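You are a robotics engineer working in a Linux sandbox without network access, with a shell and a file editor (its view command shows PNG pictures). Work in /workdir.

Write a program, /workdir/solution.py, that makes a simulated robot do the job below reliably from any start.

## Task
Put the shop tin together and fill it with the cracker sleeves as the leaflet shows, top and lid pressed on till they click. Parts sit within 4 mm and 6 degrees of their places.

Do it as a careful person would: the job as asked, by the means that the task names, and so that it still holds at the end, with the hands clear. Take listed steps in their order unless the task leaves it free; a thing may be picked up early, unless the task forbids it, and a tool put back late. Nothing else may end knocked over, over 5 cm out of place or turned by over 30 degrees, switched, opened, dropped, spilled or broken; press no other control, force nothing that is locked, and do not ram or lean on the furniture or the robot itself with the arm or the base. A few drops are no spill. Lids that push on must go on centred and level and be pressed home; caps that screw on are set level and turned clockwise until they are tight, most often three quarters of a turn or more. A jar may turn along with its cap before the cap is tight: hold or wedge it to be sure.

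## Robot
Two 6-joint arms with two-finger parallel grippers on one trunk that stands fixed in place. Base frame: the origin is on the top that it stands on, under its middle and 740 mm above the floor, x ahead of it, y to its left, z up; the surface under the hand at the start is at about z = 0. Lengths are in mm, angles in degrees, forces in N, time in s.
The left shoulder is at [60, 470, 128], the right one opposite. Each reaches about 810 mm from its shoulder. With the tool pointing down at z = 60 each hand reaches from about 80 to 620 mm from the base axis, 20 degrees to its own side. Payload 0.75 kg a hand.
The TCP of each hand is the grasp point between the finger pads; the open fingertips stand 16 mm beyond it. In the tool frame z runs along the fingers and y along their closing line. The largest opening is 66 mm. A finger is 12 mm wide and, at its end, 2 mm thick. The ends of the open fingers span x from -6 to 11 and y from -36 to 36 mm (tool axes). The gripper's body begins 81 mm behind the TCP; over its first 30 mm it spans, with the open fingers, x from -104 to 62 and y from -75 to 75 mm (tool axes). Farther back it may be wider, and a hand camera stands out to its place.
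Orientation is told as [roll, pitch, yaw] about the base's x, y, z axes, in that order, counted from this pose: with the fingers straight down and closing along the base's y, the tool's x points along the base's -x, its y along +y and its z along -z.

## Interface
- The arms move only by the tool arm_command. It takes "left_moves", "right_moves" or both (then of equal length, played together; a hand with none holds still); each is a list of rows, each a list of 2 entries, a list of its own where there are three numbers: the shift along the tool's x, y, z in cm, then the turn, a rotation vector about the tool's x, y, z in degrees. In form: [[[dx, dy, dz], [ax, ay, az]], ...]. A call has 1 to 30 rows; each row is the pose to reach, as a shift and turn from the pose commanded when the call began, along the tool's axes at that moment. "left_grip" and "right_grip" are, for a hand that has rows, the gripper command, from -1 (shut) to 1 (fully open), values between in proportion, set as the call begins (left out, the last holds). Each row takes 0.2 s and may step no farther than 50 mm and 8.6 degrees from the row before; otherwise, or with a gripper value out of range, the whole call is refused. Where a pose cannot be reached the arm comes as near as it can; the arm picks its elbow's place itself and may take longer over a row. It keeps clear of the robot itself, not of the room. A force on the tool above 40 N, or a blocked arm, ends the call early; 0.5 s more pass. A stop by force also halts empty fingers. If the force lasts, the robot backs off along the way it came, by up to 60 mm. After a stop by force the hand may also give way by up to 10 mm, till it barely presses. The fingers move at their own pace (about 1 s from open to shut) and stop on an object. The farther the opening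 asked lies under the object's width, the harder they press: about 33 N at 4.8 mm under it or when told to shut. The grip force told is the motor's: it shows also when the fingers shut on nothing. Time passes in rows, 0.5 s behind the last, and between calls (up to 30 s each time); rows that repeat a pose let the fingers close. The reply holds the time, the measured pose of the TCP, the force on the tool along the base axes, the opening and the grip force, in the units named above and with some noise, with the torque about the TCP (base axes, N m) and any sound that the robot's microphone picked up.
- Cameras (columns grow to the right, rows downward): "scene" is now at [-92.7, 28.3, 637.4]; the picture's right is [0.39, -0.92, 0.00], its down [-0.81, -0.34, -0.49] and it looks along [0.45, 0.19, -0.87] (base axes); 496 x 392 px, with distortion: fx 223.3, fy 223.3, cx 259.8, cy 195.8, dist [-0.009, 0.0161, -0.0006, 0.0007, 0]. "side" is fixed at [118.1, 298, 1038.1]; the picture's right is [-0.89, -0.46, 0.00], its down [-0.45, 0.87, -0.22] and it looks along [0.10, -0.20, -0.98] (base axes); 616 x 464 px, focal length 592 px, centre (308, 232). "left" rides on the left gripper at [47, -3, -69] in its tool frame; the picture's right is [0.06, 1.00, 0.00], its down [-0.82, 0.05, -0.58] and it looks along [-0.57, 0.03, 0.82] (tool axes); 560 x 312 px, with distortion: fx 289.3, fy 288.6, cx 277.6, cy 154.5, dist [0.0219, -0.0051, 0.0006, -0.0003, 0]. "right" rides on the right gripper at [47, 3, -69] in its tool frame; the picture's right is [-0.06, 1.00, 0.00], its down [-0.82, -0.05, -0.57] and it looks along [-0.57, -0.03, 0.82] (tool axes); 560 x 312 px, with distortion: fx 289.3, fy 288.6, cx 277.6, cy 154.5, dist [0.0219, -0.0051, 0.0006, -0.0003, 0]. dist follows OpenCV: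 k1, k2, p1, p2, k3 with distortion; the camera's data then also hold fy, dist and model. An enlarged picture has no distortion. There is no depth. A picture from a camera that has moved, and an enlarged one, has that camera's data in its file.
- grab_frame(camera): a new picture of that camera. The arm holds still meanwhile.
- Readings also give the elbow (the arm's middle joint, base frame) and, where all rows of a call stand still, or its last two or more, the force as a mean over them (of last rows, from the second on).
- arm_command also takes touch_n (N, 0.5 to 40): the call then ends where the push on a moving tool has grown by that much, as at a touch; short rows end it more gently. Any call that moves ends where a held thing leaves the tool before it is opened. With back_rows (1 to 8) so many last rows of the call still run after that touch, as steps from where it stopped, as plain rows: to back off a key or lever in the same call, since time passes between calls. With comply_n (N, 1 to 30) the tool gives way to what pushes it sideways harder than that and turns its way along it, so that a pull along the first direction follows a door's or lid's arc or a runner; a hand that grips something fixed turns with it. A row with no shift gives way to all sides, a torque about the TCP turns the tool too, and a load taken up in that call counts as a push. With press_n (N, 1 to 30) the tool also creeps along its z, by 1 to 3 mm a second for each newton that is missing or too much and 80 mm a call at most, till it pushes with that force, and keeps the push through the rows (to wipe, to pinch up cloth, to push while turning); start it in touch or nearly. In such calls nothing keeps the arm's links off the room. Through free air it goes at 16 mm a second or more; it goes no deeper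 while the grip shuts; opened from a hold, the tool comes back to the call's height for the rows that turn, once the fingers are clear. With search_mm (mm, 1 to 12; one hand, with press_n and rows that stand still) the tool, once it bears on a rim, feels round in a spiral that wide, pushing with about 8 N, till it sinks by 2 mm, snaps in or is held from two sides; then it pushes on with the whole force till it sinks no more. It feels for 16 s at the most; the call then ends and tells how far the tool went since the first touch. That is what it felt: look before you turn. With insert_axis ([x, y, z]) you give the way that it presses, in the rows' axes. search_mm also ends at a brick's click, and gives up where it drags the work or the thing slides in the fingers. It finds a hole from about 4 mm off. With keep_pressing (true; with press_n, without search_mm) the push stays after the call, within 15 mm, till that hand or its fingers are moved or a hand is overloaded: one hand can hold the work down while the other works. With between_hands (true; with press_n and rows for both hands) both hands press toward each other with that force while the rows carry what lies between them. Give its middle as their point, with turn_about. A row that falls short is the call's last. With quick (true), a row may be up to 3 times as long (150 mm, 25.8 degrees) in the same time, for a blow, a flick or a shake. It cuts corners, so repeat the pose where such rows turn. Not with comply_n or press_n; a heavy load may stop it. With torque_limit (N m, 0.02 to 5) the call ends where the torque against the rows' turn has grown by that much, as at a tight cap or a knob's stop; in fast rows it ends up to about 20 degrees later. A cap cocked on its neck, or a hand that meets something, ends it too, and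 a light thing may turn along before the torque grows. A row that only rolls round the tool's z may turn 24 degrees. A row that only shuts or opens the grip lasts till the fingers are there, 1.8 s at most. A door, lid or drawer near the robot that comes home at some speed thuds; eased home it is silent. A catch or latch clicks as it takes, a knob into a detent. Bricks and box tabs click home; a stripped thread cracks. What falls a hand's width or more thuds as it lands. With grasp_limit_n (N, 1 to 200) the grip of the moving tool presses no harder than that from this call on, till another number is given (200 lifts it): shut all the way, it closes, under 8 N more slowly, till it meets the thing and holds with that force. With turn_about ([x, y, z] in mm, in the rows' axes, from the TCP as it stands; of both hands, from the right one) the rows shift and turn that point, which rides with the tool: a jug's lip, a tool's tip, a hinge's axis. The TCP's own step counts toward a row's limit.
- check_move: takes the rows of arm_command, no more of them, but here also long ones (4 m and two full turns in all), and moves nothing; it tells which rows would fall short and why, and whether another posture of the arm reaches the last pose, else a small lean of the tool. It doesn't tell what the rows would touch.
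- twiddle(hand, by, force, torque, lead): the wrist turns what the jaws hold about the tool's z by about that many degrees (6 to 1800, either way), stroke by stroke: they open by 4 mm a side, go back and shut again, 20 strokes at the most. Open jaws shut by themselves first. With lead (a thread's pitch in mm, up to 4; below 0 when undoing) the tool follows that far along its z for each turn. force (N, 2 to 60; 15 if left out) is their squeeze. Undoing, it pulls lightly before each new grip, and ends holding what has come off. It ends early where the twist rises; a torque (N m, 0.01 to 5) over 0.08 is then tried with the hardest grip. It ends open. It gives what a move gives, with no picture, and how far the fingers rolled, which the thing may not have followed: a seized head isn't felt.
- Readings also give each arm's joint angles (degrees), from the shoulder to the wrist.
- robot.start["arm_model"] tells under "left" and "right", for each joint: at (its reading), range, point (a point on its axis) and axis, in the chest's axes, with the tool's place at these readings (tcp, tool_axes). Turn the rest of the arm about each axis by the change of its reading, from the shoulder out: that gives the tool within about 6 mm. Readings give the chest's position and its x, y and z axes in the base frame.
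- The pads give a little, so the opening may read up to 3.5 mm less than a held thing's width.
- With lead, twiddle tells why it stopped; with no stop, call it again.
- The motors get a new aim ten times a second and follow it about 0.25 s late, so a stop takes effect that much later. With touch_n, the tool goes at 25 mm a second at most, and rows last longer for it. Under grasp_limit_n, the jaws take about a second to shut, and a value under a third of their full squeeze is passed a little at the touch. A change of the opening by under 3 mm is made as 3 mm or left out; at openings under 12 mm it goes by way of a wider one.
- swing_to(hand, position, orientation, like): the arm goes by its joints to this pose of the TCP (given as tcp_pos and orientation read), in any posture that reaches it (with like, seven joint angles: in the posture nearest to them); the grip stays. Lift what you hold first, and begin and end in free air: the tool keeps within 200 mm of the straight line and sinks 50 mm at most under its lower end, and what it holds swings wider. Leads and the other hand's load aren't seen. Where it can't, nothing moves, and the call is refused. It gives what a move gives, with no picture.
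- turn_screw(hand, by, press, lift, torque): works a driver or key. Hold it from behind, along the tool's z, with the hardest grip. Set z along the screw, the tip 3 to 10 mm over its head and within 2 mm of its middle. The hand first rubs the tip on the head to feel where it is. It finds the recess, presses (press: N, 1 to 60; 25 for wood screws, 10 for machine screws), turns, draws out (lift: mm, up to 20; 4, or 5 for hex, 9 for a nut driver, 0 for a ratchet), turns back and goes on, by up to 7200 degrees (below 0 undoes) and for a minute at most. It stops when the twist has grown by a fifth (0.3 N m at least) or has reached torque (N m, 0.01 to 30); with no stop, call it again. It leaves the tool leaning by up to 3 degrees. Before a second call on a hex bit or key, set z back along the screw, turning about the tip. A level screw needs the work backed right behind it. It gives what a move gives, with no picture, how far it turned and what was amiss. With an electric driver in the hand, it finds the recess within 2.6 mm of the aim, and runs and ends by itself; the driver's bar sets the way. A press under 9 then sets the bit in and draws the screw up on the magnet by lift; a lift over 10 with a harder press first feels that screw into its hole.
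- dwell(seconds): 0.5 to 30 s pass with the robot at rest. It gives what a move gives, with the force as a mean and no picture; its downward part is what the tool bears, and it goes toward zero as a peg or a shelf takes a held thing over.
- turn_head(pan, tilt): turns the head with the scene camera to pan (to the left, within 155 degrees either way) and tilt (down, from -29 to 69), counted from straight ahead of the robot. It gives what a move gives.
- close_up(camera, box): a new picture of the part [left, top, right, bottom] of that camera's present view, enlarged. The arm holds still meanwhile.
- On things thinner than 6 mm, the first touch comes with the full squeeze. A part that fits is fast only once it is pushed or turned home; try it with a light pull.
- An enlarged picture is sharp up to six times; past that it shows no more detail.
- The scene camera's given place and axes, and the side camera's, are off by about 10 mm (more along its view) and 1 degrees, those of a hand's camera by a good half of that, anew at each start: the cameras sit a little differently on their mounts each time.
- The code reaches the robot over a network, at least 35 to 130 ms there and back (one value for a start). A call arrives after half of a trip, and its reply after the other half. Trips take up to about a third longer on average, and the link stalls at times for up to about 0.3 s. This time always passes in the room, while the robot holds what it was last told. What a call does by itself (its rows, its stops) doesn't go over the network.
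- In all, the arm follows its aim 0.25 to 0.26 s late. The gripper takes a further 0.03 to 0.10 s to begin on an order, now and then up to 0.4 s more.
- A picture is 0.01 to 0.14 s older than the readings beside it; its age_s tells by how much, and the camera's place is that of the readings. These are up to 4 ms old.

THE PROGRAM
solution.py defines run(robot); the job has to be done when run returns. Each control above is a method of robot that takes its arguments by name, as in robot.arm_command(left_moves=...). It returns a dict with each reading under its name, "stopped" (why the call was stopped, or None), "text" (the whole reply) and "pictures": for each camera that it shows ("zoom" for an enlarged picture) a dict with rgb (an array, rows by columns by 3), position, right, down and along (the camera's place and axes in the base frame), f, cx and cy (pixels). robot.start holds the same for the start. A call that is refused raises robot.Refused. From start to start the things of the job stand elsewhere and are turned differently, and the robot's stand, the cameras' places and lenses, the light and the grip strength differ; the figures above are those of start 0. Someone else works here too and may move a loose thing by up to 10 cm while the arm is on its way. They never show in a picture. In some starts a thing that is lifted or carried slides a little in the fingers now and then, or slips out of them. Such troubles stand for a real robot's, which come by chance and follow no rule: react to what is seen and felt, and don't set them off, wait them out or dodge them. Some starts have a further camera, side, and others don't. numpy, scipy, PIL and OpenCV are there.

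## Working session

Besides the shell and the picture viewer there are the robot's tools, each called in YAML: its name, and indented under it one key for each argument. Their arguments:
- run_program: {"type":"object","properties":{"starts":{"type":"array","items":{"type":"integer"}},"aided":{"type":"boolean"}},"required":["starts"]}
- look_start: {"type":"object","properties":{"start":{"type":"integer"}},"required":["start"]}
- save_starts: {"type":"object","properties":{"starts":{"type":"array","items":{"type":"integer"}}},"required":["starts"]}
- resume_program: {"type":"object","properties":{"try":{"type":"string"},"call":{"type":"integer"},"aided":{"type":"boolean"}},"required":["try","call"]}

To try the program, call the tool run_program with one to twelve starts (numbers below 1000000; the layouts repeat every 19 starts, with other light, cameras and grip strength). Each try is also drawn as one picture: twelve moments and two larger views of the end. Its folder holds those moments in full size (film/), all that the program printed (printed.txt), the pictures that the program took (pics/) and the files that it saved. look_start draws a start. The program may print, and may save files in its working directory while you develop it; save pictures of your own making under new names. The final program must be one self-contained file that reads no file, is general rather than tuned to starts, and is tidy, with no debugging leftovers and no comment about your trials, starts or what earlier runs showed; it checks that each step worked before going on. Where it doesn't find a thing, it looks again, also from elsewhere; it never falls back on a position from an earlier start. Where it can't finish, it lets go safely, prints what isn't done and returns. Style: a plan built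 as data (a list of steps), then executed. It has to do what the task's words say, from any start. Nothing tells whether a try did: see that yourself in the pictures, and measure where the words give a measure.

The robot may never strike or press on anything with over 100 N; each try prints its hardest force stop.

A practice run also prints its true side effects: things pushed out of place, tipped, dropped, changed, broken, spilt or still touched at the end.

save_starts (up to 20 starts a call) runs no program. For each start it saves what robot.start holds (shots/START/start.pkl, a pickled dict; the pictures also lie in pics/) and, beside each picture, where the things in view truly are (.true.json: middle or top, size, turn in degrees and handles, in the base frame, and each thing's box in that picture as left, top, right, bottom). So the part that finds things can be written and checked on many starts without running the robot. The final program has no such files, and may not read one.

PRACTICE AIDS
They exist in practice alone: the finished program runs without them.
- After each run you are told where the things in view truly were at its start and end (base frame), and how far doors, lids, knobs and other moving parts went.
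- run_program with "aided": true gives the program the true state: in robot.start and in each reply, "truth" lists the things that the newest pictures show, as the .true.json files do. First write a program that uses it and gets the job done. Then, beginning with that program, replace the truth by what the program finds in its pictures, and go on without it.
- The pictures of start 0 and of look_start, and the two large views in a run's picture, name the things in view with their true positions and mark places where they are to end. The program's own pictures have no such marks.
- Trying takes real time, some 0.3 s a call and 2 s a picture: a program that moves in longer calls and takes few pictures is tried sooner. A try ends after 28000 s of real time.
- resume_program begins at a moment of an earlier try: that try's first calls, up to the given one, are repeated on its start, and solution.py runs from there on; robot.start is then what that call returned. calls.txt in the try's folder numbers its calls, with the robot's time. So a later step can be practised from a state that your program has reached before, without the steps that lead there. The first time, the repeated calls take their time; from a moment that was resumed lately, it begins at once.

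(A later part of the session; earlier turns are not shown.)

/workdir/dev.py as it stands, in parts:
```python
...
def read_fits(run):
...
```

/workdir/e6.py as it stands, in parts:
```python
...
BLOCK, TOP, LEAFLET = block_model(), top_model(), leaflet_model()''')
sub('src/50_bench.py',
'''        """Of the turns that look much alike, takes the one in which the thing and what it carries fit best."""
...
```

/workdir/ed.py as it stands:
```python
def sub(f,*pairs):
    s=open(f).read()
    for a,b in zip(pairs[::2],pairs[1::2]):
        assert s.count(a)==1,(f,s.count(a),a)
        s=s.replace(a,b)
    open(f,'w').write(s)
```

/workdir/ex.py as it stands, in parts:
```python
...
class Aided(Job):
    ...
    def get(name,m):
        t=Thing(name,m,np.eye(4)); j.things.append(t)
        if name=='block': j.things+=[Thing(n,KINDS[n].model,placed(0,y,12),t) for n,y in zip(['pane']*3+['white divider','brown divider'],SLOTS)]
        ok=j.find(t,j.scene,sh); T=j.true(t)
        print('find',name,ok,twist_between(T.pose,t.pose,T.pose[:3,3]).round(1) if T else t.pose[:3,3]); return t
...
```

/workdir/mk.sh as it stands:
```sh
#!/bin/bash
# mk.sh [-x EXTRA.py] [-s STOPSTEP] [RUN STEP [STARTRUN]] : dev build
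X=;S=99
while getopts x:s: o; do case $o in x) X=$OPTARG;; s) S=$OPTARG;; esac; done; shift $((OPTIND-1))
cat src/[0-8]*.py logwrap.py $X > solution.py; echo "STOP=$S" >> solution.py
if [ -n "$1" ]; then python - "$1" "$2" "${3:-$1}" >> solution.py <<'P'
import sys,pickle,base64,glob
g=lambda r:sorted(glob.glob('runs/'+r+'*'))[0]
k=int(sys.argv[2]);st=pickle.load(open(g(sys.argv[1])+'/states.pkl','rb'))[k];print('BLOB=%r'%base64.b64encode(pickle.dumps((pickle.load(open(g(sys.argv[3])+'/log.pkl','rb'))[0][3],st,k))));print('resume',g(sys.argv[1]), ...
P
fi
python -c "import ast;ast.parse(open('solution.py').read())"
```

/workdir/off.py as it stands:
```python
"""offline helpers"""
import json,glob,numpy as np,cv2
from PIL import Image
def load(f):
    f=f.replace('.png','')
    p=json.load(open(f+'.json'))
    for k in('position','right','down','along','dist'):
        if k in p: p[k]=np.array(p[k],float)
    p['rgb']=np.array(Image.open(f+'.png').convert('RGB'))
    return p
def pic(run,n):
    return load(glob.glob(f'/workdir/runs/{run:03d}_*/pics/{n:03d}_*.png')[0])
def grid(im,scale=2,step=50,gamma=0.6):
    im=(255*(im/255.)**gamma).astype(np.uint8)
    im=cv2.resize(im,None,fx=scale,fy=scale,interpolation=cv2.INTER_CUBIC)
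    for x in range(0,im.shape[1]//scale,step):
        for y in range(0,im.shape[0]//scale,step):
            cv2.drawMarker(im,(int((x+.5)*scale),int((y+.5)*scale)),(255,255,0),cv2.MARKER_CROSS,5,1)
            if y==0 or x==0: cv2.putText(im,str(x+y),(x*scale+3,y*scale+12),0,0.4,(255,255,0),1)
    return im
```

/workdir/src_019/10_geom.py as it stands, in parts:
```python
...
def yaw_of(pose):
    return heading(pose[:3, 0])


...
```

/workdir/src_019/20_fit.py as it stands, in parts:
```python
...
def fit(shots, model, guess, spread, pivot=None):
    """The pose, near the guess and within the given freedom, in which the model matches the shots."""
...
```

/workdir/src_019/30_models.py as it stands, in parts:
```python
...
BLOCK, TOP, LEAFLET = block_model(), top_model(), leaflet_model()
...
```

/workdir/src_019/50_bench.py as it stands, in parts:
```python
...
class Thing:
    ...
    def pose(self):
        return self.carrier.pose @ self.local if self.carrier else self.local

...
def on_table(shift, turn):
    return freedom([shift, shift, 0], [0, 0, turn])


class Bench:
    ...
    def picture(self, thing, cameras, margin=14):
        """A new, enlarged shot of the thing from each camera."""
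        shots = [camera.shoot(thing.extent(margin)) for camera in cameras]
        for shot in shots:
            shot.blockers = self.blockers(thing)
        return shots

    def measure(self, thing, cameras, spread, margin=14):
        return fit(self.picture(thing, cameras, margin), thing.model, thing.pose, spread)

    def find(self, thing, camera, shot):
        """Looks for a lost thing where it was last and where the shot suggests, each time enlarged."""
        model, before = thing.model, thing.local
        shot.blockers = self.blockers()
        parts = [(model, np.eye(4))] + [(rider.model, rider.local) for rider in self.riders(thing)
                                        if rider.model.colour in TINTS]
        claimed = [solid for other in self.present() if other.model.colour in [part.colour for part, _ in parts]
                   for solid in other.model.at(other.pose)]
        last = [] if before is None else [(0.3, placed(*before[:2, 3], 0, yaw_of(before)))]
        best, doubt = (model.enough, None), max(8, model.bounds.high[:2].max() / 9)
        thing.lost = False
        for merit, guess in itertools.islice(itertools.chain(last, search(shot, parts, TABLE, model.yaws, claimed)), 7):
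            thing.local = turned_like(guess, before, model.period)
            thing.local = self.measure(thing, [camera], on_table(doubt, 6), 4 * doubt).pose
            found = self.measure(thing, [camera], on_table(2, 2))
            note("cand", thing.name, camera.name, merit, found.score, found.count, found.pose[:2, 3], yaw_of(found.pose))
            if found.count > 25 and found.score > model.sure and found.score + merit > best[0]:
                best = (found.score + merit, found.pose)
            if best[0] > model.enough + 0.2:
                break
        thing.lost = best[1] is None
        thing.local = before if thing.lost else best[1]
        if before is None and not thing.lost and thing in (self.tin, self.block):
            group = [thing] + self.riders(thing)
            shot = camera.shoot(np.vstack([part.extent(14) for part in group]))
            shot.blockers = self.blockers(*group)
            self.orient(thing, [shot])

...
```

View /workdir/v/a.png

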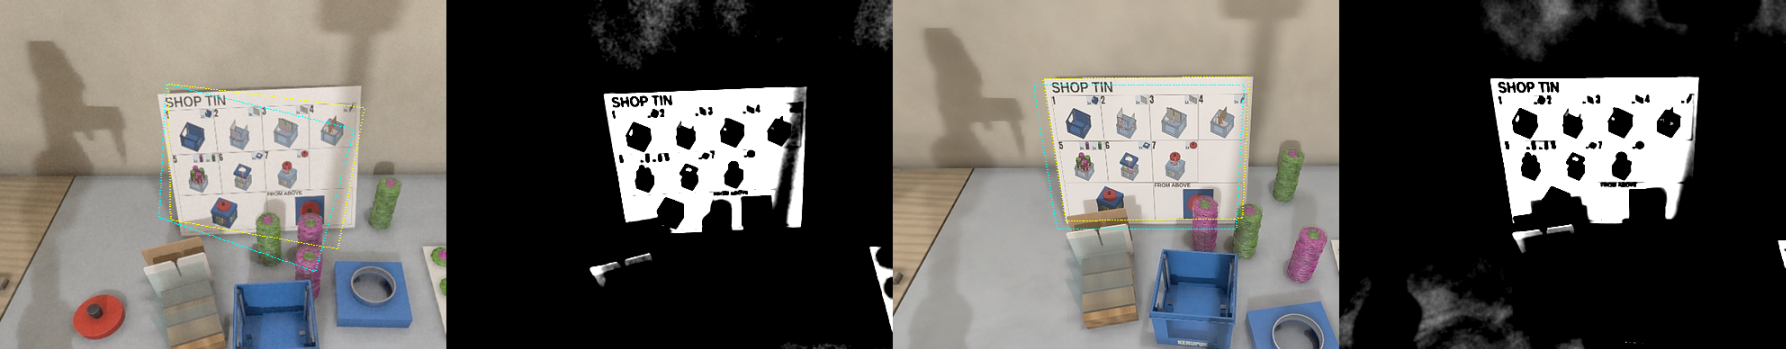

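```bash
cd /workdir && cat lf2.py; cat ev.py; cat wl.py; ls runs | tail -15; df -h . | tail -1
```

```text
from dev import *
ims=[]
for r in ('019_start4','019_start1006'):
    L,F=read_fits(r);k=[i for i,f in enumerate(F) if f['model']=='LEAFLET'][0];f=F[k];s=f['load']()[0]
    ims+=[overlay(s,[(LEAFLET,f['fit'].pose),(LEAFLET,f['guess'],(0,255,255))]),np.uint8(255*np.dstack([s.layer('paper')]*3))]
sheet(ims,4,scale=.9)
"""ev.py RUN.. : seat errors from the last truth of aided runs, and the notable lines"""
from dev import *
import sys
def seats(tr):
    tin=[t for t in tr if t['name']=='blue shop tin'][0];T=inv(placed(*tin['centre'][:2],0,tin['yaw']));out=[]
    for t in tr:
        p=apply(T,t['centre']);n=t['name']
        if np.hypot(*p[:2])>90 or t is tin: continue
        if 'sleeve' in n:
            e=p-[31*np.sign(p[0]),31*np.sign(p[1]),67];ok=(p[0]*p[1]<0)==('pink' in n);out.append('%s%s(%.0f,%.0f)=%.1f'%(n[0],'' if ok else '!WRONG',p[0],p[1],np.linalg.norm(e)))
        elif 'pane' in n:
            k=np.argmax(abs(p[:2]));out.append('pane(%.1f,%.0f,%.0f)'%(abs(p[k]),p[1-k],p[2]-66))
        elif 'divider' in n: out.append('%s(%.0f,%.0f,%.0f;%.0f)'%(n[0],p[0],p[1],p[2]-54,wrap(t['yaw']-tin['yaw']-90*('brown' in n),180)))
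        else: out.append('%s(%.0f,%.0f,%.0f)'%(n.split()[-1],*p))
    return ' '.join(out)
if __name__=='__main__':
  for a in sys.argv[1:]:
    for run in sorted(glob.glob('runs/'+a+'*')):
        L=pickle.load(open(run+'/log.pkl','rb'));O=open(run+'/out.txt').read().split('\n')
        last={}
        for l in L:
            tr=l[3].get('truth')
            if tr and sum('sleeve' in t['name'] or 'pane' in t['name'] for t in tr)>=7 and any(t['name']=='blue shop tin' for t in tr): last=tr
        print('##',run[5:],O[-2][:40],seats(last) if last else '')
        for o in O:
            if any(w in o for w in('TROUBLE','!!','not in','Error','File "')): print('   ',o[:170])
"""notable watch/confirm/check lines"""
import glob,re,sys,numpy as np,collections
S=collections.defaultdict(list)
for run in sorted(sum((glob.glob('runs/'+a+'*') for a in sys.argv[1:]),[])):
    for o in open(run+'/out.txt'):
        m=re.match(r'\S+ \S+ (watch|check|confirm) ([a-z ]+) ([\d.]+) (\d+) \[(.*?)\]',o)
        if not m: continue
        v=np.array(m.group(5).split(),float);S[m.group(1),m.group(2).split()[-1] if 'sleeve' in m.group(2) else m.group(2)].append(float(m.group(3)))
        if m.group(1)=='watch' and (np.linalg.norm(v[:3])>6 or np.linalg.norm(v[3:])>2.5) or m.group(1)=='check' and (np.linalg.norm(v[:3])>3.4 or np.linalg.norm(v[3:])>3): print(run[5:].replace('_start',':'),o.strip()[:135])
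for k in sorted(S): print(*k,len(S[k]),'med %.2f'%np.median(S[k]),'low',np.sort(S[k])[:4].tolist())
015_start4
015_start7
016_start14
017_start14
018_start14
019_start1000
019_start1001
019_start1002
019_start1003
019_start1004
019_start1005
019_start1006
019_start1007
019_start4
019_start7
/dev/vda        252G  4.8G   77G   6% /
```

```bash
cd /workdir && cat dev.py fk.py | head -90
```

```text
import glob,time
from off import *
src=''.join(open(f).read()+'\n' for f in sorted(glob.glob('/workdir/src/[0-8]*.py')))
exec(compile(src,'src','exec'))
def overlay(shot,items,scale=1,gamma=.7):
    im=(255*np.clip(shot.rgb/220.,0,1)**gamma).astype(np.uint8)
    if scale!=1: im=cv2.resize(im,None,fx=scale,fy=scale,interpolation=cv2.INTER_CUBIC)
    im=np.ascontiguousarray(im)
    for it in items:
        model,pose=it[:2]; col=it[2] if len(it)>2 else (255,255,0)
        e,air=model.visible(apply(inv(pose),shot.pose[:3,3]))
        P=apply(pose,e[:,:3]);k=~cut_by(shot.blockers,shot.pose[:3,3],P)
        for q in np.rint((shot.project(P[k])+.5)*scale-.5).astype(int):
            if 0<=q[0]<im.shape[1] and 0<=q[1]<im.shape[0]: im[q[1],q[0]]=col; im[q[1],q[0]-1]=col
    return im
def sheet(ims,cols,out='v/a.png',scale=1):
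    h=max(i.shape[0] for i in ims);w=max(i.shape[1] for i in ims);rows=-(-len(ims)//cols)
    M=np.zeros((rows*h,cols*w,3),np.uint8)
    for k,i in enumerate(ims): M[k//cols*h:k//cols*h+i.shape[0],k%cols*w:k%cols*w+i.shape[1]]=i
    if scale!=1: M=cv2.resize(M,None,fx=scale,fy=scale,interpolation=cv2.INTER_AREA)
    Image.fromarray(M).save('/workdir/'+out)
import pickle
def read_log(run):
    L=pickle.load(open(run+'/log.pkl','rb'))
    files=[f for f in sorted(glob.glob(run+'/pics/*.png'),key=lambda f:int(f.split('/')[-1].split('_')[0])) if '/000_' not in f];k=0
    for l in L[1:]:
        for c in l[3].get('pictures',{}):
            l[3]['file']=files[k];k+=1
    return L
def scatter(sets,xr,yr,size=640,step=.25,labels=True):
    im=np.full((size,size,3),255,np.uint8);px=lambda x,y:(int((x-xr[0])/(xr[1]-xr[0])*size),int((yr[1]-y)/(yr[1]-yr[0])*size))
    for x in np.arange(np.ceil(xr[0]/step)*step,xr[1],step): cv2.line(im,px(x,yr[0]),px(x,yr[1]),(220,220,220));cv2.putText(im,'%g'%round(x,3),(px(x,0)[0]+1,size-4),0,.35,(0,0,0))
    for y in np.arange(np.ceil(yr[0]/step)*step,yr[1],step): cv2.line(im,px(xr[0],y),px(xr[1],y),(220,220,220));cv2.putText(im,'%g'%round(y,3),(1,px(0,y)[1]-1),0,.35,(0,0,0))
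    for k,(n,x,y,c) in enumerate(sets):
        for a,b in zip(x,y): cv2.circle(im,px(a,b),1,c,-1)
        if labels: cv2.putText(im,n,(size-130,14+14*k),0,.45,c)
    return im
def _solid(d): return Balls(d[1].astype(float)) if d[0]=='balls' else Drum(d[2][0],d[1][2],d[2][2],d[3]) if d[0]=='drum' else Box(*d[1:])
def read_fits(run):
    run=run if '/' in run else sorted(glob.glob('/workdir/runs/'+run+'*'))[0]
    L=read_log(run);byn={l[0]:l for l in L};F=pickle.load(open(run+'/fits.pkl','rb'))
    for f in F:
        def shots(f=f):
            out=[]
            for (n,cam,white),pose,bl in f['shots']:
                sh=Shot(load(byn[n][3]['file']),pose,white,[_solid(d) for d in bl]);sh.tag=(n,cam);out.append(sh)
            return out
        f['load']=shots;f['n']=f['shots'][0][0][0];f['cams']=[s[0][1] for s in f['shots']];f['fit']=Fit(*f['fit'])
    return L,F
"""fake(run, step): a Job in the logged state, without a robot"""
from dev import *
import dev
dev.note=lambda *a,**k:None
def fake(run,k):
    run=sorted(glob.glob('/workdir/runs/'+run+'*'))[0];L=pickle.load(open(run+'/log.pkl','rb'));st=pickle.load(open(run+'/states.pkl','rb'))[k]
    class R: start=L[0][3]
    for c,p in R.start['pictures'].items(): p['rgb']=np.zeros((392,496,3) if c=='scene' else (312,560,3))
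    j=Job(R);j.things=[j.tin,j.leaflet,j.block][:len(st['things'])]+[Thing(t[0],KINDS[t[0]].model) for t in st['things'][3:]]
    ref=lambda c:None if c is None else (j.things+j.hands)[c]
    for t,(n,l,c,lost,home,seat,clicks) in zip(j.things,st['things']):
        t.local,t.carrier,t.lost,t.home,t.seat,t.clicks=l,ref(c),lost,(home[0],ref(home[1])),None if seat is None else PLAN[seat].seat,clicks
    for c,v in zip([j.scene]+j.hands,st['cams']):
        c.error,c.white=v[:2]
        if v[3] is not None: c.friction,c.command=v[2:4]
    r=[l[3] for l in L[:st['n']+1] if 'left_tcp_pos' in l[3]][-1]
    for h in j.hands: h.note(r)
    return j
```

```bash
cd /workdir && cat > lf3.py <<'E'
from dev import *
for r in sorted(glob.glob('runs/019*')+glob.glob('runs/015*')):
    try: L,F=read_fits(r)
    except Exception as e: continue
    ks=[i for i,f in enumerate(F) if f['model']=='LEAFLET']
    tr=[t for l in L for t in (l[3].get('truth') or []) if 'leaflet' in t['name']]
    f=F[ks[0]];s=f['load']();out=[]
    for turn in (6,13):
        a=fit(s,LEAFLET,f['guess'],on_table(23,turn));b=fit(s,LEAFLET,a.pose,on_table(2,2))
        out.append('%.2f %5.0f %5.0f %4.0f'%(b.score,*b.pose[:2,3],yaw_of(b.pose)))
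    print(r[5:],'guess %.0f'%yaw_of(f['guess']),'|',*out,'|',np.round(tr[0]['centre'][:2]) if tr else '',round(tr[0]['yaw']) if tr else '',sep='  ')
E
python lf3.py
```

```text
015_start10  guess -84  |  0.51   639   109  -89  0.51   639   109  -89  |  [632.  91.]  -91
015_start11  guess -90  |  0.46   609    78  -91  0.46   609    57  -91  |  [641.  70.]  -90
015_start12  guess -78  |  0.52   659   108  -91  0.52   659   108  -91  |  [627. 101.]  -92
015_start13  guess -84  |  0.50   620   104  -89  0.50   620   104  -89  |  [647.  96.]  -90
015_start14  guess -120  |  0.47   626   144  -89  0.46   626   154  -89  |  [647. 130.]  -89
015_start15  guess -84  |  0.65   586    33  -90  0.65   586    33  -90  |  [582.  31.]  -88
015_start16  guess -90  |  0.54   575    96  -94  0.54   575    96  -94  |  [584. 112.]  -93
015_start17  guess -84  |  0.43   596    48  -88  0.43   596    48  -88  |  [642.  57.]  -88
015_start18  guess -90  |  0.52   643   107  -91  0.52   643   107  -91  |  [627. 101.]  -90
019_start1000  guess -84  |  0.52   639    87  -93  0.52   639    87  -93  |  [627. 101.]  -92
019_start1001  guess -78  |  0.09   213   295  -73  0.08   213   295  -73  |  [647.  96.]  -90
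019_start1002  guess -90  |  0.46   611   131  -91  0.16   621   126  -95  |  [647. 130.]  -89
019_start1003  guess -84  |  0.51   621    43  -89  0.51   621    43  -89  |  [582.  31.]  -88
019_start1004  guess -96  |  0.38   587   103  -93  0.38   587   103  -93  |  [584. 112.]  -93
019_start1005  guess -84  |  0.46   645    60  -88  0.46   645    60  -88  |  [642.  57.]  -88
019_start1006  guess -90  |  0.51   638    94  -89  0.51   638    94  -89  |  [627. 101.]  -90
019_start1007  guess -120  |  0.11   623   130 -109  0.50   671   137  -90  |  [629. 128.]  -89
019_start4  guess -114  |  0.08   608    48 -107  0.49   644    54  -85  |  [624.  70.]  -86
019_start7  guess -96  |  0.49   610    15  -97  0.49   610    15  -97  |  [625.  -4.]  -94
```

```bash
cd /workdir && python - <<'E'
from ed import sub
sub('src/50_bench.py','''            thing.local = self.measure(thing, [camera], on_table(doubt, 6), 4 * doubt).pose
''','''            shots = self.picture(thing, [camera], 4 * doubt)
            thing.local = max((fit(shots, model, thing.pose, on_table(doubt, turn)) for turn in (6, 14)),
                              key=score_of).pose
''')
E
./mk.sh && echo ok
```

```text
ok
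```

run_program:
  starts: [1008,1009,1010,1011,1012,1013,1014,1015,1016,1017]
  aided: true

```text
start 1008: the program ran to its end; ended at 1134 s after 832 calls; force stops 0; side effects: none; picture: runs/020_start1008/film.png
truly, at the start (base frame, mm): blue shop tin middle [361.0, 16.0, 58.0], turned 4.0 degrees; clear pane middle [279.0, 173.0, 74.0], turned -90.0 degrees; clear pane middle [324.0, 173.0, 74.0], turned -90.0 degrees; clear pane middle [369.0, 173.0, 74.0], turned -90.0 degrees; white divider middle [412.0, 173.0, 62.0], turned -90.0 degrees; brown divider middle [457.0, 173.0, 62.0], turned -90.0 degrees; green cracker sleeve middle [575.0, -204.0, 63.0], turned 161.0 degrees; green cracker sleeve middle [440.0, -128.0, 63.0], turned 128.0 degrees; pink cracker sleeve middle [199.0, 62.0, 63.0], turned 67.0 degrees; pink cracker sleeve middle [384.0, -250.0, 63.0], turned -3.0 degrees; blue tin top middle [240.0, -182.0, 26.0], turned -160.0 degrees; red tin lid middle [278.0, 345.0, 20.0], turned 45.0 degrees; small green cracker middle [271.0, -335.0, 14.0], turned -90.0 degrees; slotted block middle [367.0, 173.0, 17.0], turned -90.0 degrees; small green cracker middle [356.0, -335.0, 14.0], turned -20.0 degrees; cracker board middle [356.0, -378.0, 4.0], turned -90.0 degrees
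truly, at the end (base frame, mm): blue shop tin middle [362.0, 15.0, 58.0], turned 5.0 degrees; clear pane middle [367.0, -48.0, 66.0], turned -175.0 degrees; clear pane middle [424.0, 21.0, 66.0], turned -85.0 degrees; clear pane middle [299.0, 8.0, 66.0], turned -85.0 degrees; white divider middle [361.0, 15.0, 54.0], turned 5.0 degrees; brown divider middle [361.0, 14.0, 54.0], turned -85.0 degrees; green cracker sleeve middle [391.0, 48.0, 67.0], turned 165.0 degrees; green cracker sleeve middle [334.0, -19.0, 67.0], turned 148.0 degrees; pink cracker sleeve middle [329.0, 42.0, 67.0], turned 114.0 degrees; pink cracker sleeve middle [395.0, -14.0, 67.0], turned 17.0 degrees; blue tin top middle [362.0, 15.0, 131.0], turned -175.0 degrees; red tin lid middle [362.0, 15.0, 163.0], turned 19.0 degrees; bamboo post middle [228.0, -558.0, 69.0], turned -90.0 degrees; small yellow cracker middle [271.0, -421.0, 14.0], turned -60.0 degrees; small green cracker middle [271.0, -335.0, 14.0], turned -90.0 degrees; small yellow cracker middle [356.0, -421.0, 14.0], turned 10.0 degrees
The tin is put together, filled and closed.

start 1009: the program ran to its end; ended at 1298 s after 871 calls; force stops 0; side effects: none; picture: runs/020_start1009/film.png
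truly, at the start (base frame, mm): blue shop tin middle [428.0, 5.0, 58.0], turned 75.0 degrees; clear pane middle [206.0, 199.0, 74.0], turned -97.0 degrees; clear pane middle [251.0, 193.0, 74.0], turned -97.0 degrees; clear pane middle [296.0, 188.0, 74.0], turned -97.0 degrees; white divider middle [338.0, 182.0, 62.0], turned -97.0 degrees; brown divider middle [383.0, 176.0, 62.0], turned -97.0 degrees; green cracker sleeve middle [401.0, -138.0, 63.0], turned -178.0 degrees; green cracker sleeve middle [398.0, -222.0, 63.0], turned 81.0 degrees; pink cracker sleeve middle [203.0, 14.0, 63.0], turned 24.0 degrees; pink cracker sleeve middle [582.0, -200.0, 63.0], turned -115.0 degrees; blue tin top middle [197.0, -165.0, 26.0], turned 80.0 degrees; red tin lid middle [321.0, 373.0, 20.0], turned -62.0 degrees; slotted block middle [293.0, 188.0, 17.0], turned -97.0 degrees; small green cracker middle [356.0, -335.0, 14.0], turned -20.0 degrees; small green cracker middle [271.0, -335.0, 14.0], turned -90.0 degrees; small green cracker middle [441.0, -335.0, 14.0], turned 50.0 degrees
truly, at the end (base frame, mm): blue shop tin middle [429.0, 3.0, 58.0], turned 74.0 degrees; clear pane middle [490.0, -14.0, 66.0], turned -106.0 degrees; clear pane middle [447.0, 63.0, 66.0], turned -15.0 degrees; clear pane middle [413.0, -57.0, 66.0], turned 164.0 degrees; white divider middle [429.0, 2.0, 54.0], turned -106.0 degrees; brown divider middle [429.0, 3.0, 54.0], turned -16.0 degrees; green cracker sleeve middle [407.0, 41.0, 67.0], turned -165.0 degrees; green cracker sleeve middle [451.0, -35.0, 67.0], turned 80.0 degrees; pink cracker sleeve middle [391.0, -18.0, 67.0], turned 7.0 degrees; pink cracker sleeve middle [468.0, 24.0, 67.0], turned -87.0 degrees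; blue tin top middle [429.0, 3.0, 131.0], turned 74.0 degrees; red tin lid middle [429.0, 3.0, 163.0], turned -125.0 degrees; bamboo post middle [228.0, -558.0, 69.0], turned -90.0 degrees; small yellow cracker middle [271.0, -421.0, 14.0], turned -60.0 degrees; small green cracker middle [271.0, -335.0, 14.0], turned -90.0 degrees; small yellow cracker middle [356.0, -421.0, 14.0], turned 10.0 degrees
The tin is put together, filled and closed.

start 1010: the program ran to its end; ended at 1255 s after 862 calls; force stops 0; side effects: none; picture: runs/020_start1010/film.png
truly, at the start (base frame, mm): blue shop tin middle [215.0, 5.0, 58.0], turned 101.0 degrees; clear pane middle [148.0, 201.0, 74.0], turned -97.0 degrees; clear pane middle [193.0, 195.0, 74.0], turned -97.0 degrees; clear pane middle [237.0, 190.0, 74.0], turned -97.0 degrees; white divider middle [280.0, 184.0, 62.0], turned -97.0 degrees; brown divider middle [325.0, 179.0, 62.0], turned -97.0 degrees; green cracker sleeve middle [457.0, 115.0, 63.0], turned -1.0 degrees; green cracker sleeve middle [435.0, 1.0, 63.0], turned 128.0 degrees; pink cracker sleeve middle [460.0, -110.0, 63.0], turned -108.0 degrees; pink cracker sleeve middle [605.0, -233.0, 63.0], turned 8.0 degrees; blue tin top middle [253.0, -185.0, 26.0], turned -171.0 degrees; red tin lid middle [449.0, 313.0, 20.0], turned 158.0 degrees; slotted block middle [235.0, 190.0, 17.0], turned -97.0 degrees; small green cracker middle [356.0, -335.0, 14.0], turned -20.0 degrees; small green cracker middle [271.0, -335.0, 14.0], turned -90.0 degrees; small green cracker middle [441.0, -335.0, 14.0], turned 50.0 degrees
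truly, at the end (base frame, mm): blue shop tin middle [216.0, 5.0, 58.0], turned 101.0 degrees; clear pane middle [277.0, 17.0, 66.0], turned -79.0 degrees; clear pane middle [204.0, 66.0, 66.0], turned 11.0 degrees; clear pane middle [228.0, -56.0, 66.0], turned -169.0 degrees; white divider middle [216.0, 4.0, 54.0], turned -79.0 degrees; brown divider middle [217.0, 3.0, 54.0], turned 11.0 degrees; green cracker sleeve middle [180.0, 28.0, 67.0], turned -79.0 degrees; green cracker sleeve middle [252.0, -21.0, 67.0], turned -132.0 degrees; pink cracker sleeve middle [192.0, -33.0, 67.0], turned -8.0 degrees; pink cracker sleeve middle [240.0, 41.0, 67.0], turned 48.0 degrees; blue tin top middle [216.0, 5.0, 131.0], turned -169.0 degrees; red tin lid middle [216.0, 5.0, 163.0], turned 110.0 degrees; bamboo post middle [228.0, -558.0, 69.0], turned -90.0 degrees; small yellow cracker middle [271.0, -421.0, 14.0], turned -60.0 degrees; small green cracker middle [271.0, -335.0, 14.0], turned -90.0 degrees; small yellow cracker middle [356.0, -421.0, 14.0], turned 10.0 degrees
The tin is put together, filled and closed.

start 1011: the program ran to its end; ended at 1250 s after 893 calls; force stops 0; side effects: none; picture: runs/020_start1011/film.png
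truly, at the start (base frame, mm): blue shop tin middle [230.0, 38.0, 58.0], turned -86.0 degrees; clear pane middle [225.0, 188.0, 74.0], turned -71.0 degrees; clear pane middle [268.0, 203.0, 74.0], turned -71.0 degrees; clear pane middle [310.0, 218.0, 74.0], turned -71.0 degrees; white divider middle [351.0, 232.0, 62.0], turned -71.0 degrees; brown divider middle [393.0, 246.0, 62.0], turned -71.0 degrees; green cracker sleeve middle [559.0, -209.0, 63.0], turned -149.0 degrees; green cracker sleeve middle [447.0, 56.0, 63.0], turned -6.0 degrees; pink cracker sleeve middle [353.0, -25.0, 63.0], turned 69.0 degrees; pink cracker sleeve middle [441.0, -30.0, 63.0], turned 103.0 degrees; blue tin top middle [339.0, -156.0, 26.0], turned -91.0 degrees; red tin lid middle [288.0, 402.0, 20.0], turned 25.0 degrees; slotted block middle [308.0, 217.0, 17.0], turned -71.0 degrees; tin leaflet middle [624.0, 70.0, 133.0], turned -86.0 degrees; small green cracker middle [271.0, -335.0, 14.0], turned -90.0 degrees; small green cracker middle [356.0, -335.0, 14.0], turned -20.0 degrees
truly, at the end (base frame, mm): blue shop tin middle [230.0, 38.0, 58.0], turned -86.0 degrees; clear pane middle [167.0, 35.0, 66.0], turned -86.0 degrees; clear pane middle [235.0, -24.0, 66.0], turned 4.0 degrees; clear pane middle [226.0, 101.0, 66.0], turned 4.0 degrees; white divider middle [230.0, 39.0, 54.0], turned -87.0 degrees; brown divider middle [231.0, 38.0, 54.0], turned 4.0 degrees; green cracker sleeve middle [263.0, 9.0, 67.0], turned -102.0 degrees; green cracker sleeve middle [197.0, 68.0, 67.0], turned -4.0 degrees; pink cracker sleeve middle [259.0, 72.0, 67.0], turned 72.0 degrees; pink cracker sleeve middle [202.0, 6.0, 67.0], turned 105.0 degrees; blue tin top middle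 [230.0, 38.0, 131.0], turned -87.0 degrees; red tin lid middle [230.0, 38.0, 163.0], turned -16.0 degrees; bamboo post middle [228.0, -558.0, 69.0], turned -90.0 degrees; small yellow cracker middle [271.0, -421.0, 14.0], turned -60.0 degrees; small green cracker middle [271.0, -335.0, 14.0], turned -90.0 degrees; small yellow cracker middle [356.0, -421.0, 14.0], turned 10.0 degrees
While trying to put a pink sleeve in at the front right: the right arm was stopped: stopped in row 6 (right hand): the held thing left the tool; the commanded pose is now the measured one.
The tin is put together, filled and closed.

start 1012: the program ran to its end; ended at 1214 s after 851 calls; force stops 0; side effects: none; picture: runs/020_start1012/film.png
truly, at the start (base frame, mm): blue shop tin middle [220.0, -40.0, 58.0], turned -91.0 degrees; clear pane middle [114.0, 117.0, 74.0], turned -93.0 degrees; clear pane middle [159.0, 115.0, 74.0], turned -93.0 degrees; clear pane middle [204.0, 113.0, 74.0], turned -93.0 degrees; white divider middle [247.0, 111.0, 62.0], turned -93.0 degrees; brown divider middle [292.0, 109.0, 62.0], turned -93.0 degrees; green cracker sleeve middle [402.0, -41.0, 63.0], turned -68.0 degrees; green cracker sleeve middle [382.0, -121.0, 63.0], turned 11.0 degrees; pink cracker sleeve middle [353.0, -262.0, 63.0], turned 12.0 degrees; pink cracker sleeve middle [552.0, -297.0, 63.0], turned -33.0 degrees; blue tin top middle [160.0, -237.0, 26.0], turned 21.0 degrees; red tin lid middle [86.0, 286.0, 20.0], turned 115.0 degrees; slotted block middle [202.0, 113.0, 17.0], turned -93.0 degrees; small green cracker middle [306.0, -385.0, 14.0], turned -20.0 degrees; small green cracker middle [391.0, -385.0, 14.0], turned 50.0 degrees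; small green cracker middle [221.0, -385.0, 14.0], turned -90.0 degrees
truly, at the end (base frame, mm): blue shop tin middle [220.0, -40.0, 58.0], turned -91.0 degrees; clear pane middle [158.0, -39.0, 66.0], turned -91.0 degrees; clear pane middle [219.0, -102.0, 66.0], turned 179.0 degrees; clear pane middle [221.0, 23.0, 66.0], turned -1.0 degrees; white divider middle [219.0, -40.0, 54.0], turned -91.0 degrees; brown divider middle [220.0, -40.0, 54.0], turned 0.0 degrees; green cracker sleeve middle [191.0, -10.0, 67.0], turned -69.0 degrees; green cracker sleeve middle [251.0, -71.0, 67.0], turned 25.0 degrees; pink cracker sleeve middle [252.0, -10.0, 67.0], turned 42.0 degrees; pink cracker sleeve middle [191.0, -71.0, 67.0], turned -5.0 degrees; blue tin top middle [220.0, -40.0, 131.0], turned -1.0 degrees; red tin lid middle [220.0, -40.0, 163.0], turned 128.0 degrees; small yellow cracker middle [221.0, -471.0, 14.0], turned -60.0 degrees; small green cracker middle [221.0, -385.0, 14.0], turned -90.0 degrees; small yellow cracker middle [306.0, -471.0, 14.0], turned 10.0 degrees; bamboo post middle [178.0, -608.0, 69.0], turned -90.0 degrees
The tin is put together, filled and closed.

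start 1013: the program ran to its end; ended at 1267 s after 829 calls; force stops 0; side effects: none; picture: runs/020_start1013/film.png
truly, at the start (base frame, mm): blue shop tin middle [285.0, -51.0, 58.0], turned -88.0 degrees; clear pane middle [207.0, 148.0, 74.0], turned -97.0 degrees; clear pane middle [252.0, 143.0, 74.0], turned -97.0 degrees; clear pane middle [297.0, 137.0, 74.0], turned -97.0 degrees; white divider middle [339.0, 131.0, 62.0], turned -97.0 degrees; brown divider middle [384.0, 125.0, 62.0], turned -97.0 degrees; green cracker sleeve middle [429.0, -177.0, 63.0], turned -100.0 degrees; green cracker sleeve middle [466.0, -299.0, 63.0], turned 107.0 degrees; pink cracker sleeve middle [383.0, -267.0, 63.0], turned -118.0 degrees; pink cracker sleeve middle [447.0, 15.0, 63.0], turned -21.0 degrees; blue tin top middle [202.0, -241.0, 26.0], turned -101.0 degrees; red tin lid middle [310.0, 310.0, 20.0], turned -21.0 degrees; slotted block middle [294.0, 137.0, 17.0], turned -97.0 degrees; tin leaflet middle [593.0, 43.0, 133.0], turned -90.0 degrees; small green cracker middle [306.0, -385.0, 14.0], turned -20.0 degrees; small green cracker middle [221.0, -385.0, 14.0], turned -90.0 degrees
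truly, at the end (base frame, mm): blue shop tin middle [285.0, -51.0, 58.0], turned -88.0 degrees; clear pane middle [222.0, -52.0, 66.0], turned -89.0 degrees; clear pane middle [286.0, -114.0, 66.0], turned -178.0 degrees; clear pane middle [284.0, 12.0, 66.0], turned 1.0 degrees; white divider middle [285.0, -52.0, 54.0], turned -88.0 degrees; brown divider middle [284.0, -52.0, 54.0], turned -179.0 degrees; green cracker sleeve middle [317.0, -81.0, 67.0], turned -65.0 degrees; green cracker sleeve middle [254.0, -20.0, 67.0], turned 139.0 degrees; pink cracker sleeve middle [316.0, -19.0, 67.0], turned -85.0 degrees; pink cracker sleeve middle [254.0, -84.0, 67.0], turned -19.0 degrees; blue tin top middle [285.0, -51.0, 131.0], turned -88.0 degrees; red tin lid middle [285.0, -51.0, 163.0], turned -79.0 degrees; small yellow cracker middle [221.0, -471.0, 14.0], turned -60.0 degrees; small green cracker middle [221.0, -385.0, 14.0], turned -90.0 degrees; small yellow cracker middle [306.0, -471.0, 14.0], turned 10.0 degrees; bamboo post middle [178.0, -608.0, 69.0], turned -90.0 degrees
The tin is put together, filled and closed.

start 1014: the program ran to its end; ended at 1325 s after 928 calls; force stops 0; side effects: none; picture: runs/020_start1014/film.png
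truly, at the start (base frame, mm): blue shop tin middle [276.0, 23.0, 58.0], turned 161.0 degrees; clear pane middle [259.0, 252.0, 74.0], turned -102.0 degrees; clear pane middle [303.0, 243.0, 74.0], turned -102.0 degrees; clear pane middle [347.0, 233.0, 74.0], turned -102.0 degrees; white divider middle [389.0, 225.0, 62.0], turned -102.0 degrees; brown divider middle [433.0, 215.0, 62.0], turned -102.0 degrees; green cracker sleeve middle [425.0, -203.0, 63.0], turned -19.0 degrees; green cracker sleeve middle [465.0, -95.0, 63.0], turned -93.0 degrees; pink cracker sleeve middle [552.0, -333.0, 63.0], turned 149.0 degrees; pink cracker sleeve middle [453.0, 73.0, 63.0], turned 166.0 degrees; blue tin top middle [223.0, -173.0, 26.0], turned -163.0 degrees; red tin lid middle [146.0, 220.0, 20.0], turned 169.0 degrees; slotted block middle [345.0, 234.0, 17.0], turned -102.0 degrees; small green cracker middle [356.0, -335.0, 14.0], turned -20.0 degrees; small green cracker middle [271.0, -335.0, 14.0], turned -90.0 degrees; small green cracker middle [441.0, -335.0, 14.0], turned 50.0 degrees
truly, at the end (base frame, mm): blue shop tin middle [276.0, 23.0, 58.0], turned 161.0 degrees; clear pane middle [296.0, 83.0, 66.0], turned -19.0 degrees; clear pane middle [216.0, 43.0, 66.0], turned -108.0 degrees; clear pane middle [336.0, 2.0, 66.0], turned 71.0 degrees; white divider middle [277.0, 22.0, 54.0], turned -19.0 degrees; brown divider middle [276.0, 22.0, 54.0], turned -109.0 degrees; green cracker sleeve middle [235.0, 3.0, 67.0], turned -39.0 degrees; green cracker sleeve middle [316.0, 43.0, 67.0], turned -87.0 degrees; pink cracker sleeve middle [295.0, -17.0, 67.0], turned 146.0 degrees; pink cracker sleeve middle [258.0, 62.0, 67.0], turned 149.0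 degrees; blue tin top middle [276.0, 23.0, 131.0], turned 162.0 degrees; red tin lid middle [276.0, 23.0, 163.0], turned -168.0 degrees; bamboo post middle [228.0, -558.0, 69.0], turned -90.0 degrees; small yellow cracker middle [271.0, -421.0, 14.0], turned -60.0 degrees; small green cracker middle [271.0, -335.0, 14.0], turned -90.0 degrees; small yellow cracker middle [356.0, -421.0, 14.0], turned 10.0 degrees
While trying to put a pink sleeve in at the front right: the left arm was stopped: stopped in row 6 (left hand): the held thing left the tool; the commanded pose is now the measured one.
While trying to put the lid on and press it till it clicks: the left arm was stopped: stopped in row 5 (left hand): the held thing left the tool; the commanded pose is now the measured one.
The tin is put together, filled and closed.

start 1015: the program ran to its end; ended at 1209 s after 857 calls; force stops 0; side effects: none; picture: runs/020_start1015/film.png
truly, at the start (base frame, mm): blue shop tin middle [336.0, 4.0, 58.0], turned -98.0 degrees; clear pane middle [267.0, 169.0, 74.0], turned -92.0 degrees; clear pane middle [312.0, 167.0, 74.0], turned -92.0 degrees; clear pane middle [357.0, 165.0, 74.0], turned -92.0 degrees; white divider middle [400.0, 163.0, 62.0], turned -92.0 degrees; brown divider middle [445.0, 161.0, 62.0], turned -92.0 degrees; green cracker sleeve middle [150.0, 7.0, 63.0], turned -52.0 degrees; green cracker sleeve middle [389.0, -228.0, 63.0], turned -137.0 degrees; pink cracker sleeve middle [453.0, -147.0, 63.0], turned 175.0 degrees; pink cracker sleeve middle [587.0, -203.0, 63.0], turned 147.0 degrees; blue tin top middle [248.0, -185.0, 26.0], turned -77.0 degrees; red tin lid middle [391.0, 324.0, 20.0], turned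 129.0 degrees; slotted block middle [355.0, 165.0, 17.0], turned -92.0 degrees; small green cracker middle [356.0, -335.0, 14.0], turned -20.0 degrees; small green cracker middle [271.0, -335.0, 14.0], turned -90.0 degrees; small green cracker middle [441.0, -335.0, 14.0], turned 50.0 degrees
truly, at the end (base frame, mm): blue shop tin middle [337.0, 5.0, 58.0], turned -98.0 degrees; clear pane middle [275.0, 15.0, 66.0], turned -98.0 degrees; clear pane middle [328.0, -57.0, 66.0], turned 172.0 degrees; clear pane middle [345.0, 67.0, 66.0], turned -9.0 degrees; white divider middle [337.0, 5.0, 54.0], turned -98.0 degrees; brown divider middle [337.0, 6.0, 54.0], turned -8.0 degrees; green cracker sleeve middle [363.0, -30.0, 67.0], turned -15.0 degrees; green cracker sleeve middle [311.0, 41.0, 67.0], turned -116.0 degrees; pink cracker sleeve middle [303.0, -21.0, 67.0], turned -178.0 degrees; pink cracker sleeve middle [373.0, 32.0, 67.0], turned 169.0 degrees; blue tin top middle [337.0, 5.0, 131.0], turned -98.0 degrees; red tin lid middle [337.0, 5.0, 163.0], turned 93.0 degrees; bamboo post middle [228.0, -558.0, 69.0], turned -90.0 degrees; small yellow cracker middle [271.0, -421.0, 14.0], turned -60.0 degrees; small green cracker middle [271.0, -335.0, 14.0], turned -90.0 degrees; small yellow cracker middle [356.0, -421.0, 14.0], turned 10.0 degrees
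The tin is put together, filled and closed.

start 1016: the program ran to its end; ended at 1324 s after 917 calls; force stops 0; side effects: none; picture: runs/020_start1016/film.png
truly, at the start (base frame, mm): blue shop tin middle [262.0, 21.0, 58.0], turned -84.0 degrees; clear pane middle [209.0, 216.0, 74.0], turned -102.0 degrees; clear pane middle [253.0, 207.0, 74.0], turned -102.0 degrees; clear pane middle [297.0, 198.0, 74.0], turned -102.0 degrees; white divider middle [339.0, 189.0, 62.0], turned -102.0 degrees; brown divider middle [383.0, 180.0, 62.0], turned -102.0 degrees; green cracker sleeve middle [365.0, -182.0, 63.0], turned -71.0 degrees; green cracker sleeve middle [601.0, -198.0, 63.0], turned 175.0 degrees; pink cracker sleeve middle [451.0, -220.0, 63.0], turned -175.0 degrees; pink cracker sleeve middle [437.0, -99.0, 63.0], turned -8.0 degrees; blue tin top middle [126.0, -173.0, 26.0], turned -23.0 degrees; red tin lid middle [299.0, 405.0, 20.0], turned 35.0 degrees; slotted block middle [295.0, 198.0, 17.0], turned -102.0 degrees; small green cracker middle [271.0, -335.0, 14.0], turned -90.0 degrees; small green cracker middle [356.0, -335.0, 14.0], turned -20.0 degrees; tin leaflet middle [615.0, 178.0, 133.0], turned -91.0 degrees
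truly, at the end (base frame, mm): blue shop tin middle [262.0, 19.0, 58.0], turned -83.0 degrees; clear pane middle [200.0, 12.0, 66.0], turned -83.0 degrees; clear pane middle [270.0, -43.0, 66.0], turned -174.0 degrees; clear pane middle [255.0, 81.0, 66.0], turned 7.0 degrees; white divider middle [262.0, 19.0, 54.0], turned -83.0 degrees; brown divider middle [262.0, 18.0, 54.0], turned 7.0 degrees; green cracker sleeve middle [299.0, -9.0, 67.0], turned -47.0 degrees; green cracker sleeve middle [227.0, 46.0, 67.0], turned -162.0 degrees; pink cracker sleeve middle [290.0, 53.0, 67.0], turned -138.0 degrees; pink cracker sleeve middle [237.0, -15.0, 67.0], turned -3.0 degrees; blue tin top middle [262.0, 19.0, 131.0], turned 6.0 degrees; red tin lid middle [262.0, 19.0, 163.0], turned -18.0 degrees; bamboo post middle [228.0, -558.0, 69.0], turned -90.0 degrees; small yellow cracker middle [271.0, -421.0, 14.0], turned -60.0 degrees; small green cracker middle [271.0, -335.0, 14.0], turned -90.0 degrees; small yellow cracker middle [356.0, -421.0, 14.0], turned 10.0 degrees
The tin is put together, filled and closed.

start 1017: the program ran to its end; ended at 1223 s after 847 calls; force stops 0; side effects: none; picture: runs/020_start1017/film.png
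truly, at the start (base frame, mm): blue shop tin middle [285.0, -4.0, 58.0], turned -82.0 degrees; clear pane middle [194.0, 203.0, 74.0], turned -101.0 degrees; clear pane middle [238.0, 194.0, 74.0], turned -101.0 degrees; clear pane middle [282.0, 186.0, 74.0], turned -101.0 degrees; white divider middle [324.0, 178.0, 62.0], turned -101.0 degrees; brown divider middle [368.0, 169.0, 62.0], turned -101.0 degrees; green cracker sleeve middle [375.0, -178.0, 63.0], turned -153.0 degrees; green cracker sleeve middle [428.0, 47.0, 63.0], turned -60.0 degrees; pink cracker sleeve middle [450.0, -55.0, 63.0], turned 132.0 degrees; pink cracker sleeve middle [536.0, -297.0, 63.0], turned 154.0 degrees; blue tin top middle [211.0, -206.0, 26.0], turned -88.0 degrees; red tin lid middle [397.0, 380.0, 20.0], turned -121.0 degrees; small green cracker middle [356.0, -335.0, 14.0], turned -20.0 degrees; small green cracker middle [271.0, -335.0, 14.0], turned -90.0 degrees; slotted block middle [280.0, 186.0, 17.0], turned -101.0 degrees; small green cracker middle [441.0, -335.0, 14.0], turned 50.0 degrees
truly, at the end (base frame, mm): blue shop tin middle [286.0, -3.0, 58.0], turned -81.0 degrees; clear pane middle [225.0, -12.0, 66.0], turned -81.0 degrees; clear pane middle [296.0, -65.0, 66.0], turned -172.0 degrees; clear pane middle [277.0, 59.0, 66.0], turned 8.0 degrees; white divider middle [286.0, -3.0, 54.0], turned -81.0 degrees; brown divider middle [286.0, -3.0, 54.0], turned -171.0 degrees; green cracker sleeve middle [322.0, -28.0, 67.0], turned -129.0 degrees; green cracker sleeve middle [251.0, 22.0, 67.0], turned -50.0 degrees; pink cracker sleeve middle [312.0, 33.0, 67.0], turned 156.0 degrees; pink cracker sleeve middle [261.0, -37.0, 67.0], turned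 -167.0 degrees; blue tin top middle [286.0, -3.0, 131.0], turned -81.0 degrees; red tin lid middle [286.0, -3.0, 163.0], turned -173.0 degrees; bamboo post middle [228.0, -558.0, 69.0], turned -90.0 degrees; small yellow cracker middle [271.0, -421.0, 14.0], turned -60.0 degrees; small green cracker middle [271.0, -335.0, 14.0], turned -90.0 degrees; small yellow cracker middle [356.0, -421.0, 14.0], turned 10.0 degrees
While trying to put the lid on and press it till it clicks: the lid is not where it was.
The tin is put together, filled and closed.
```

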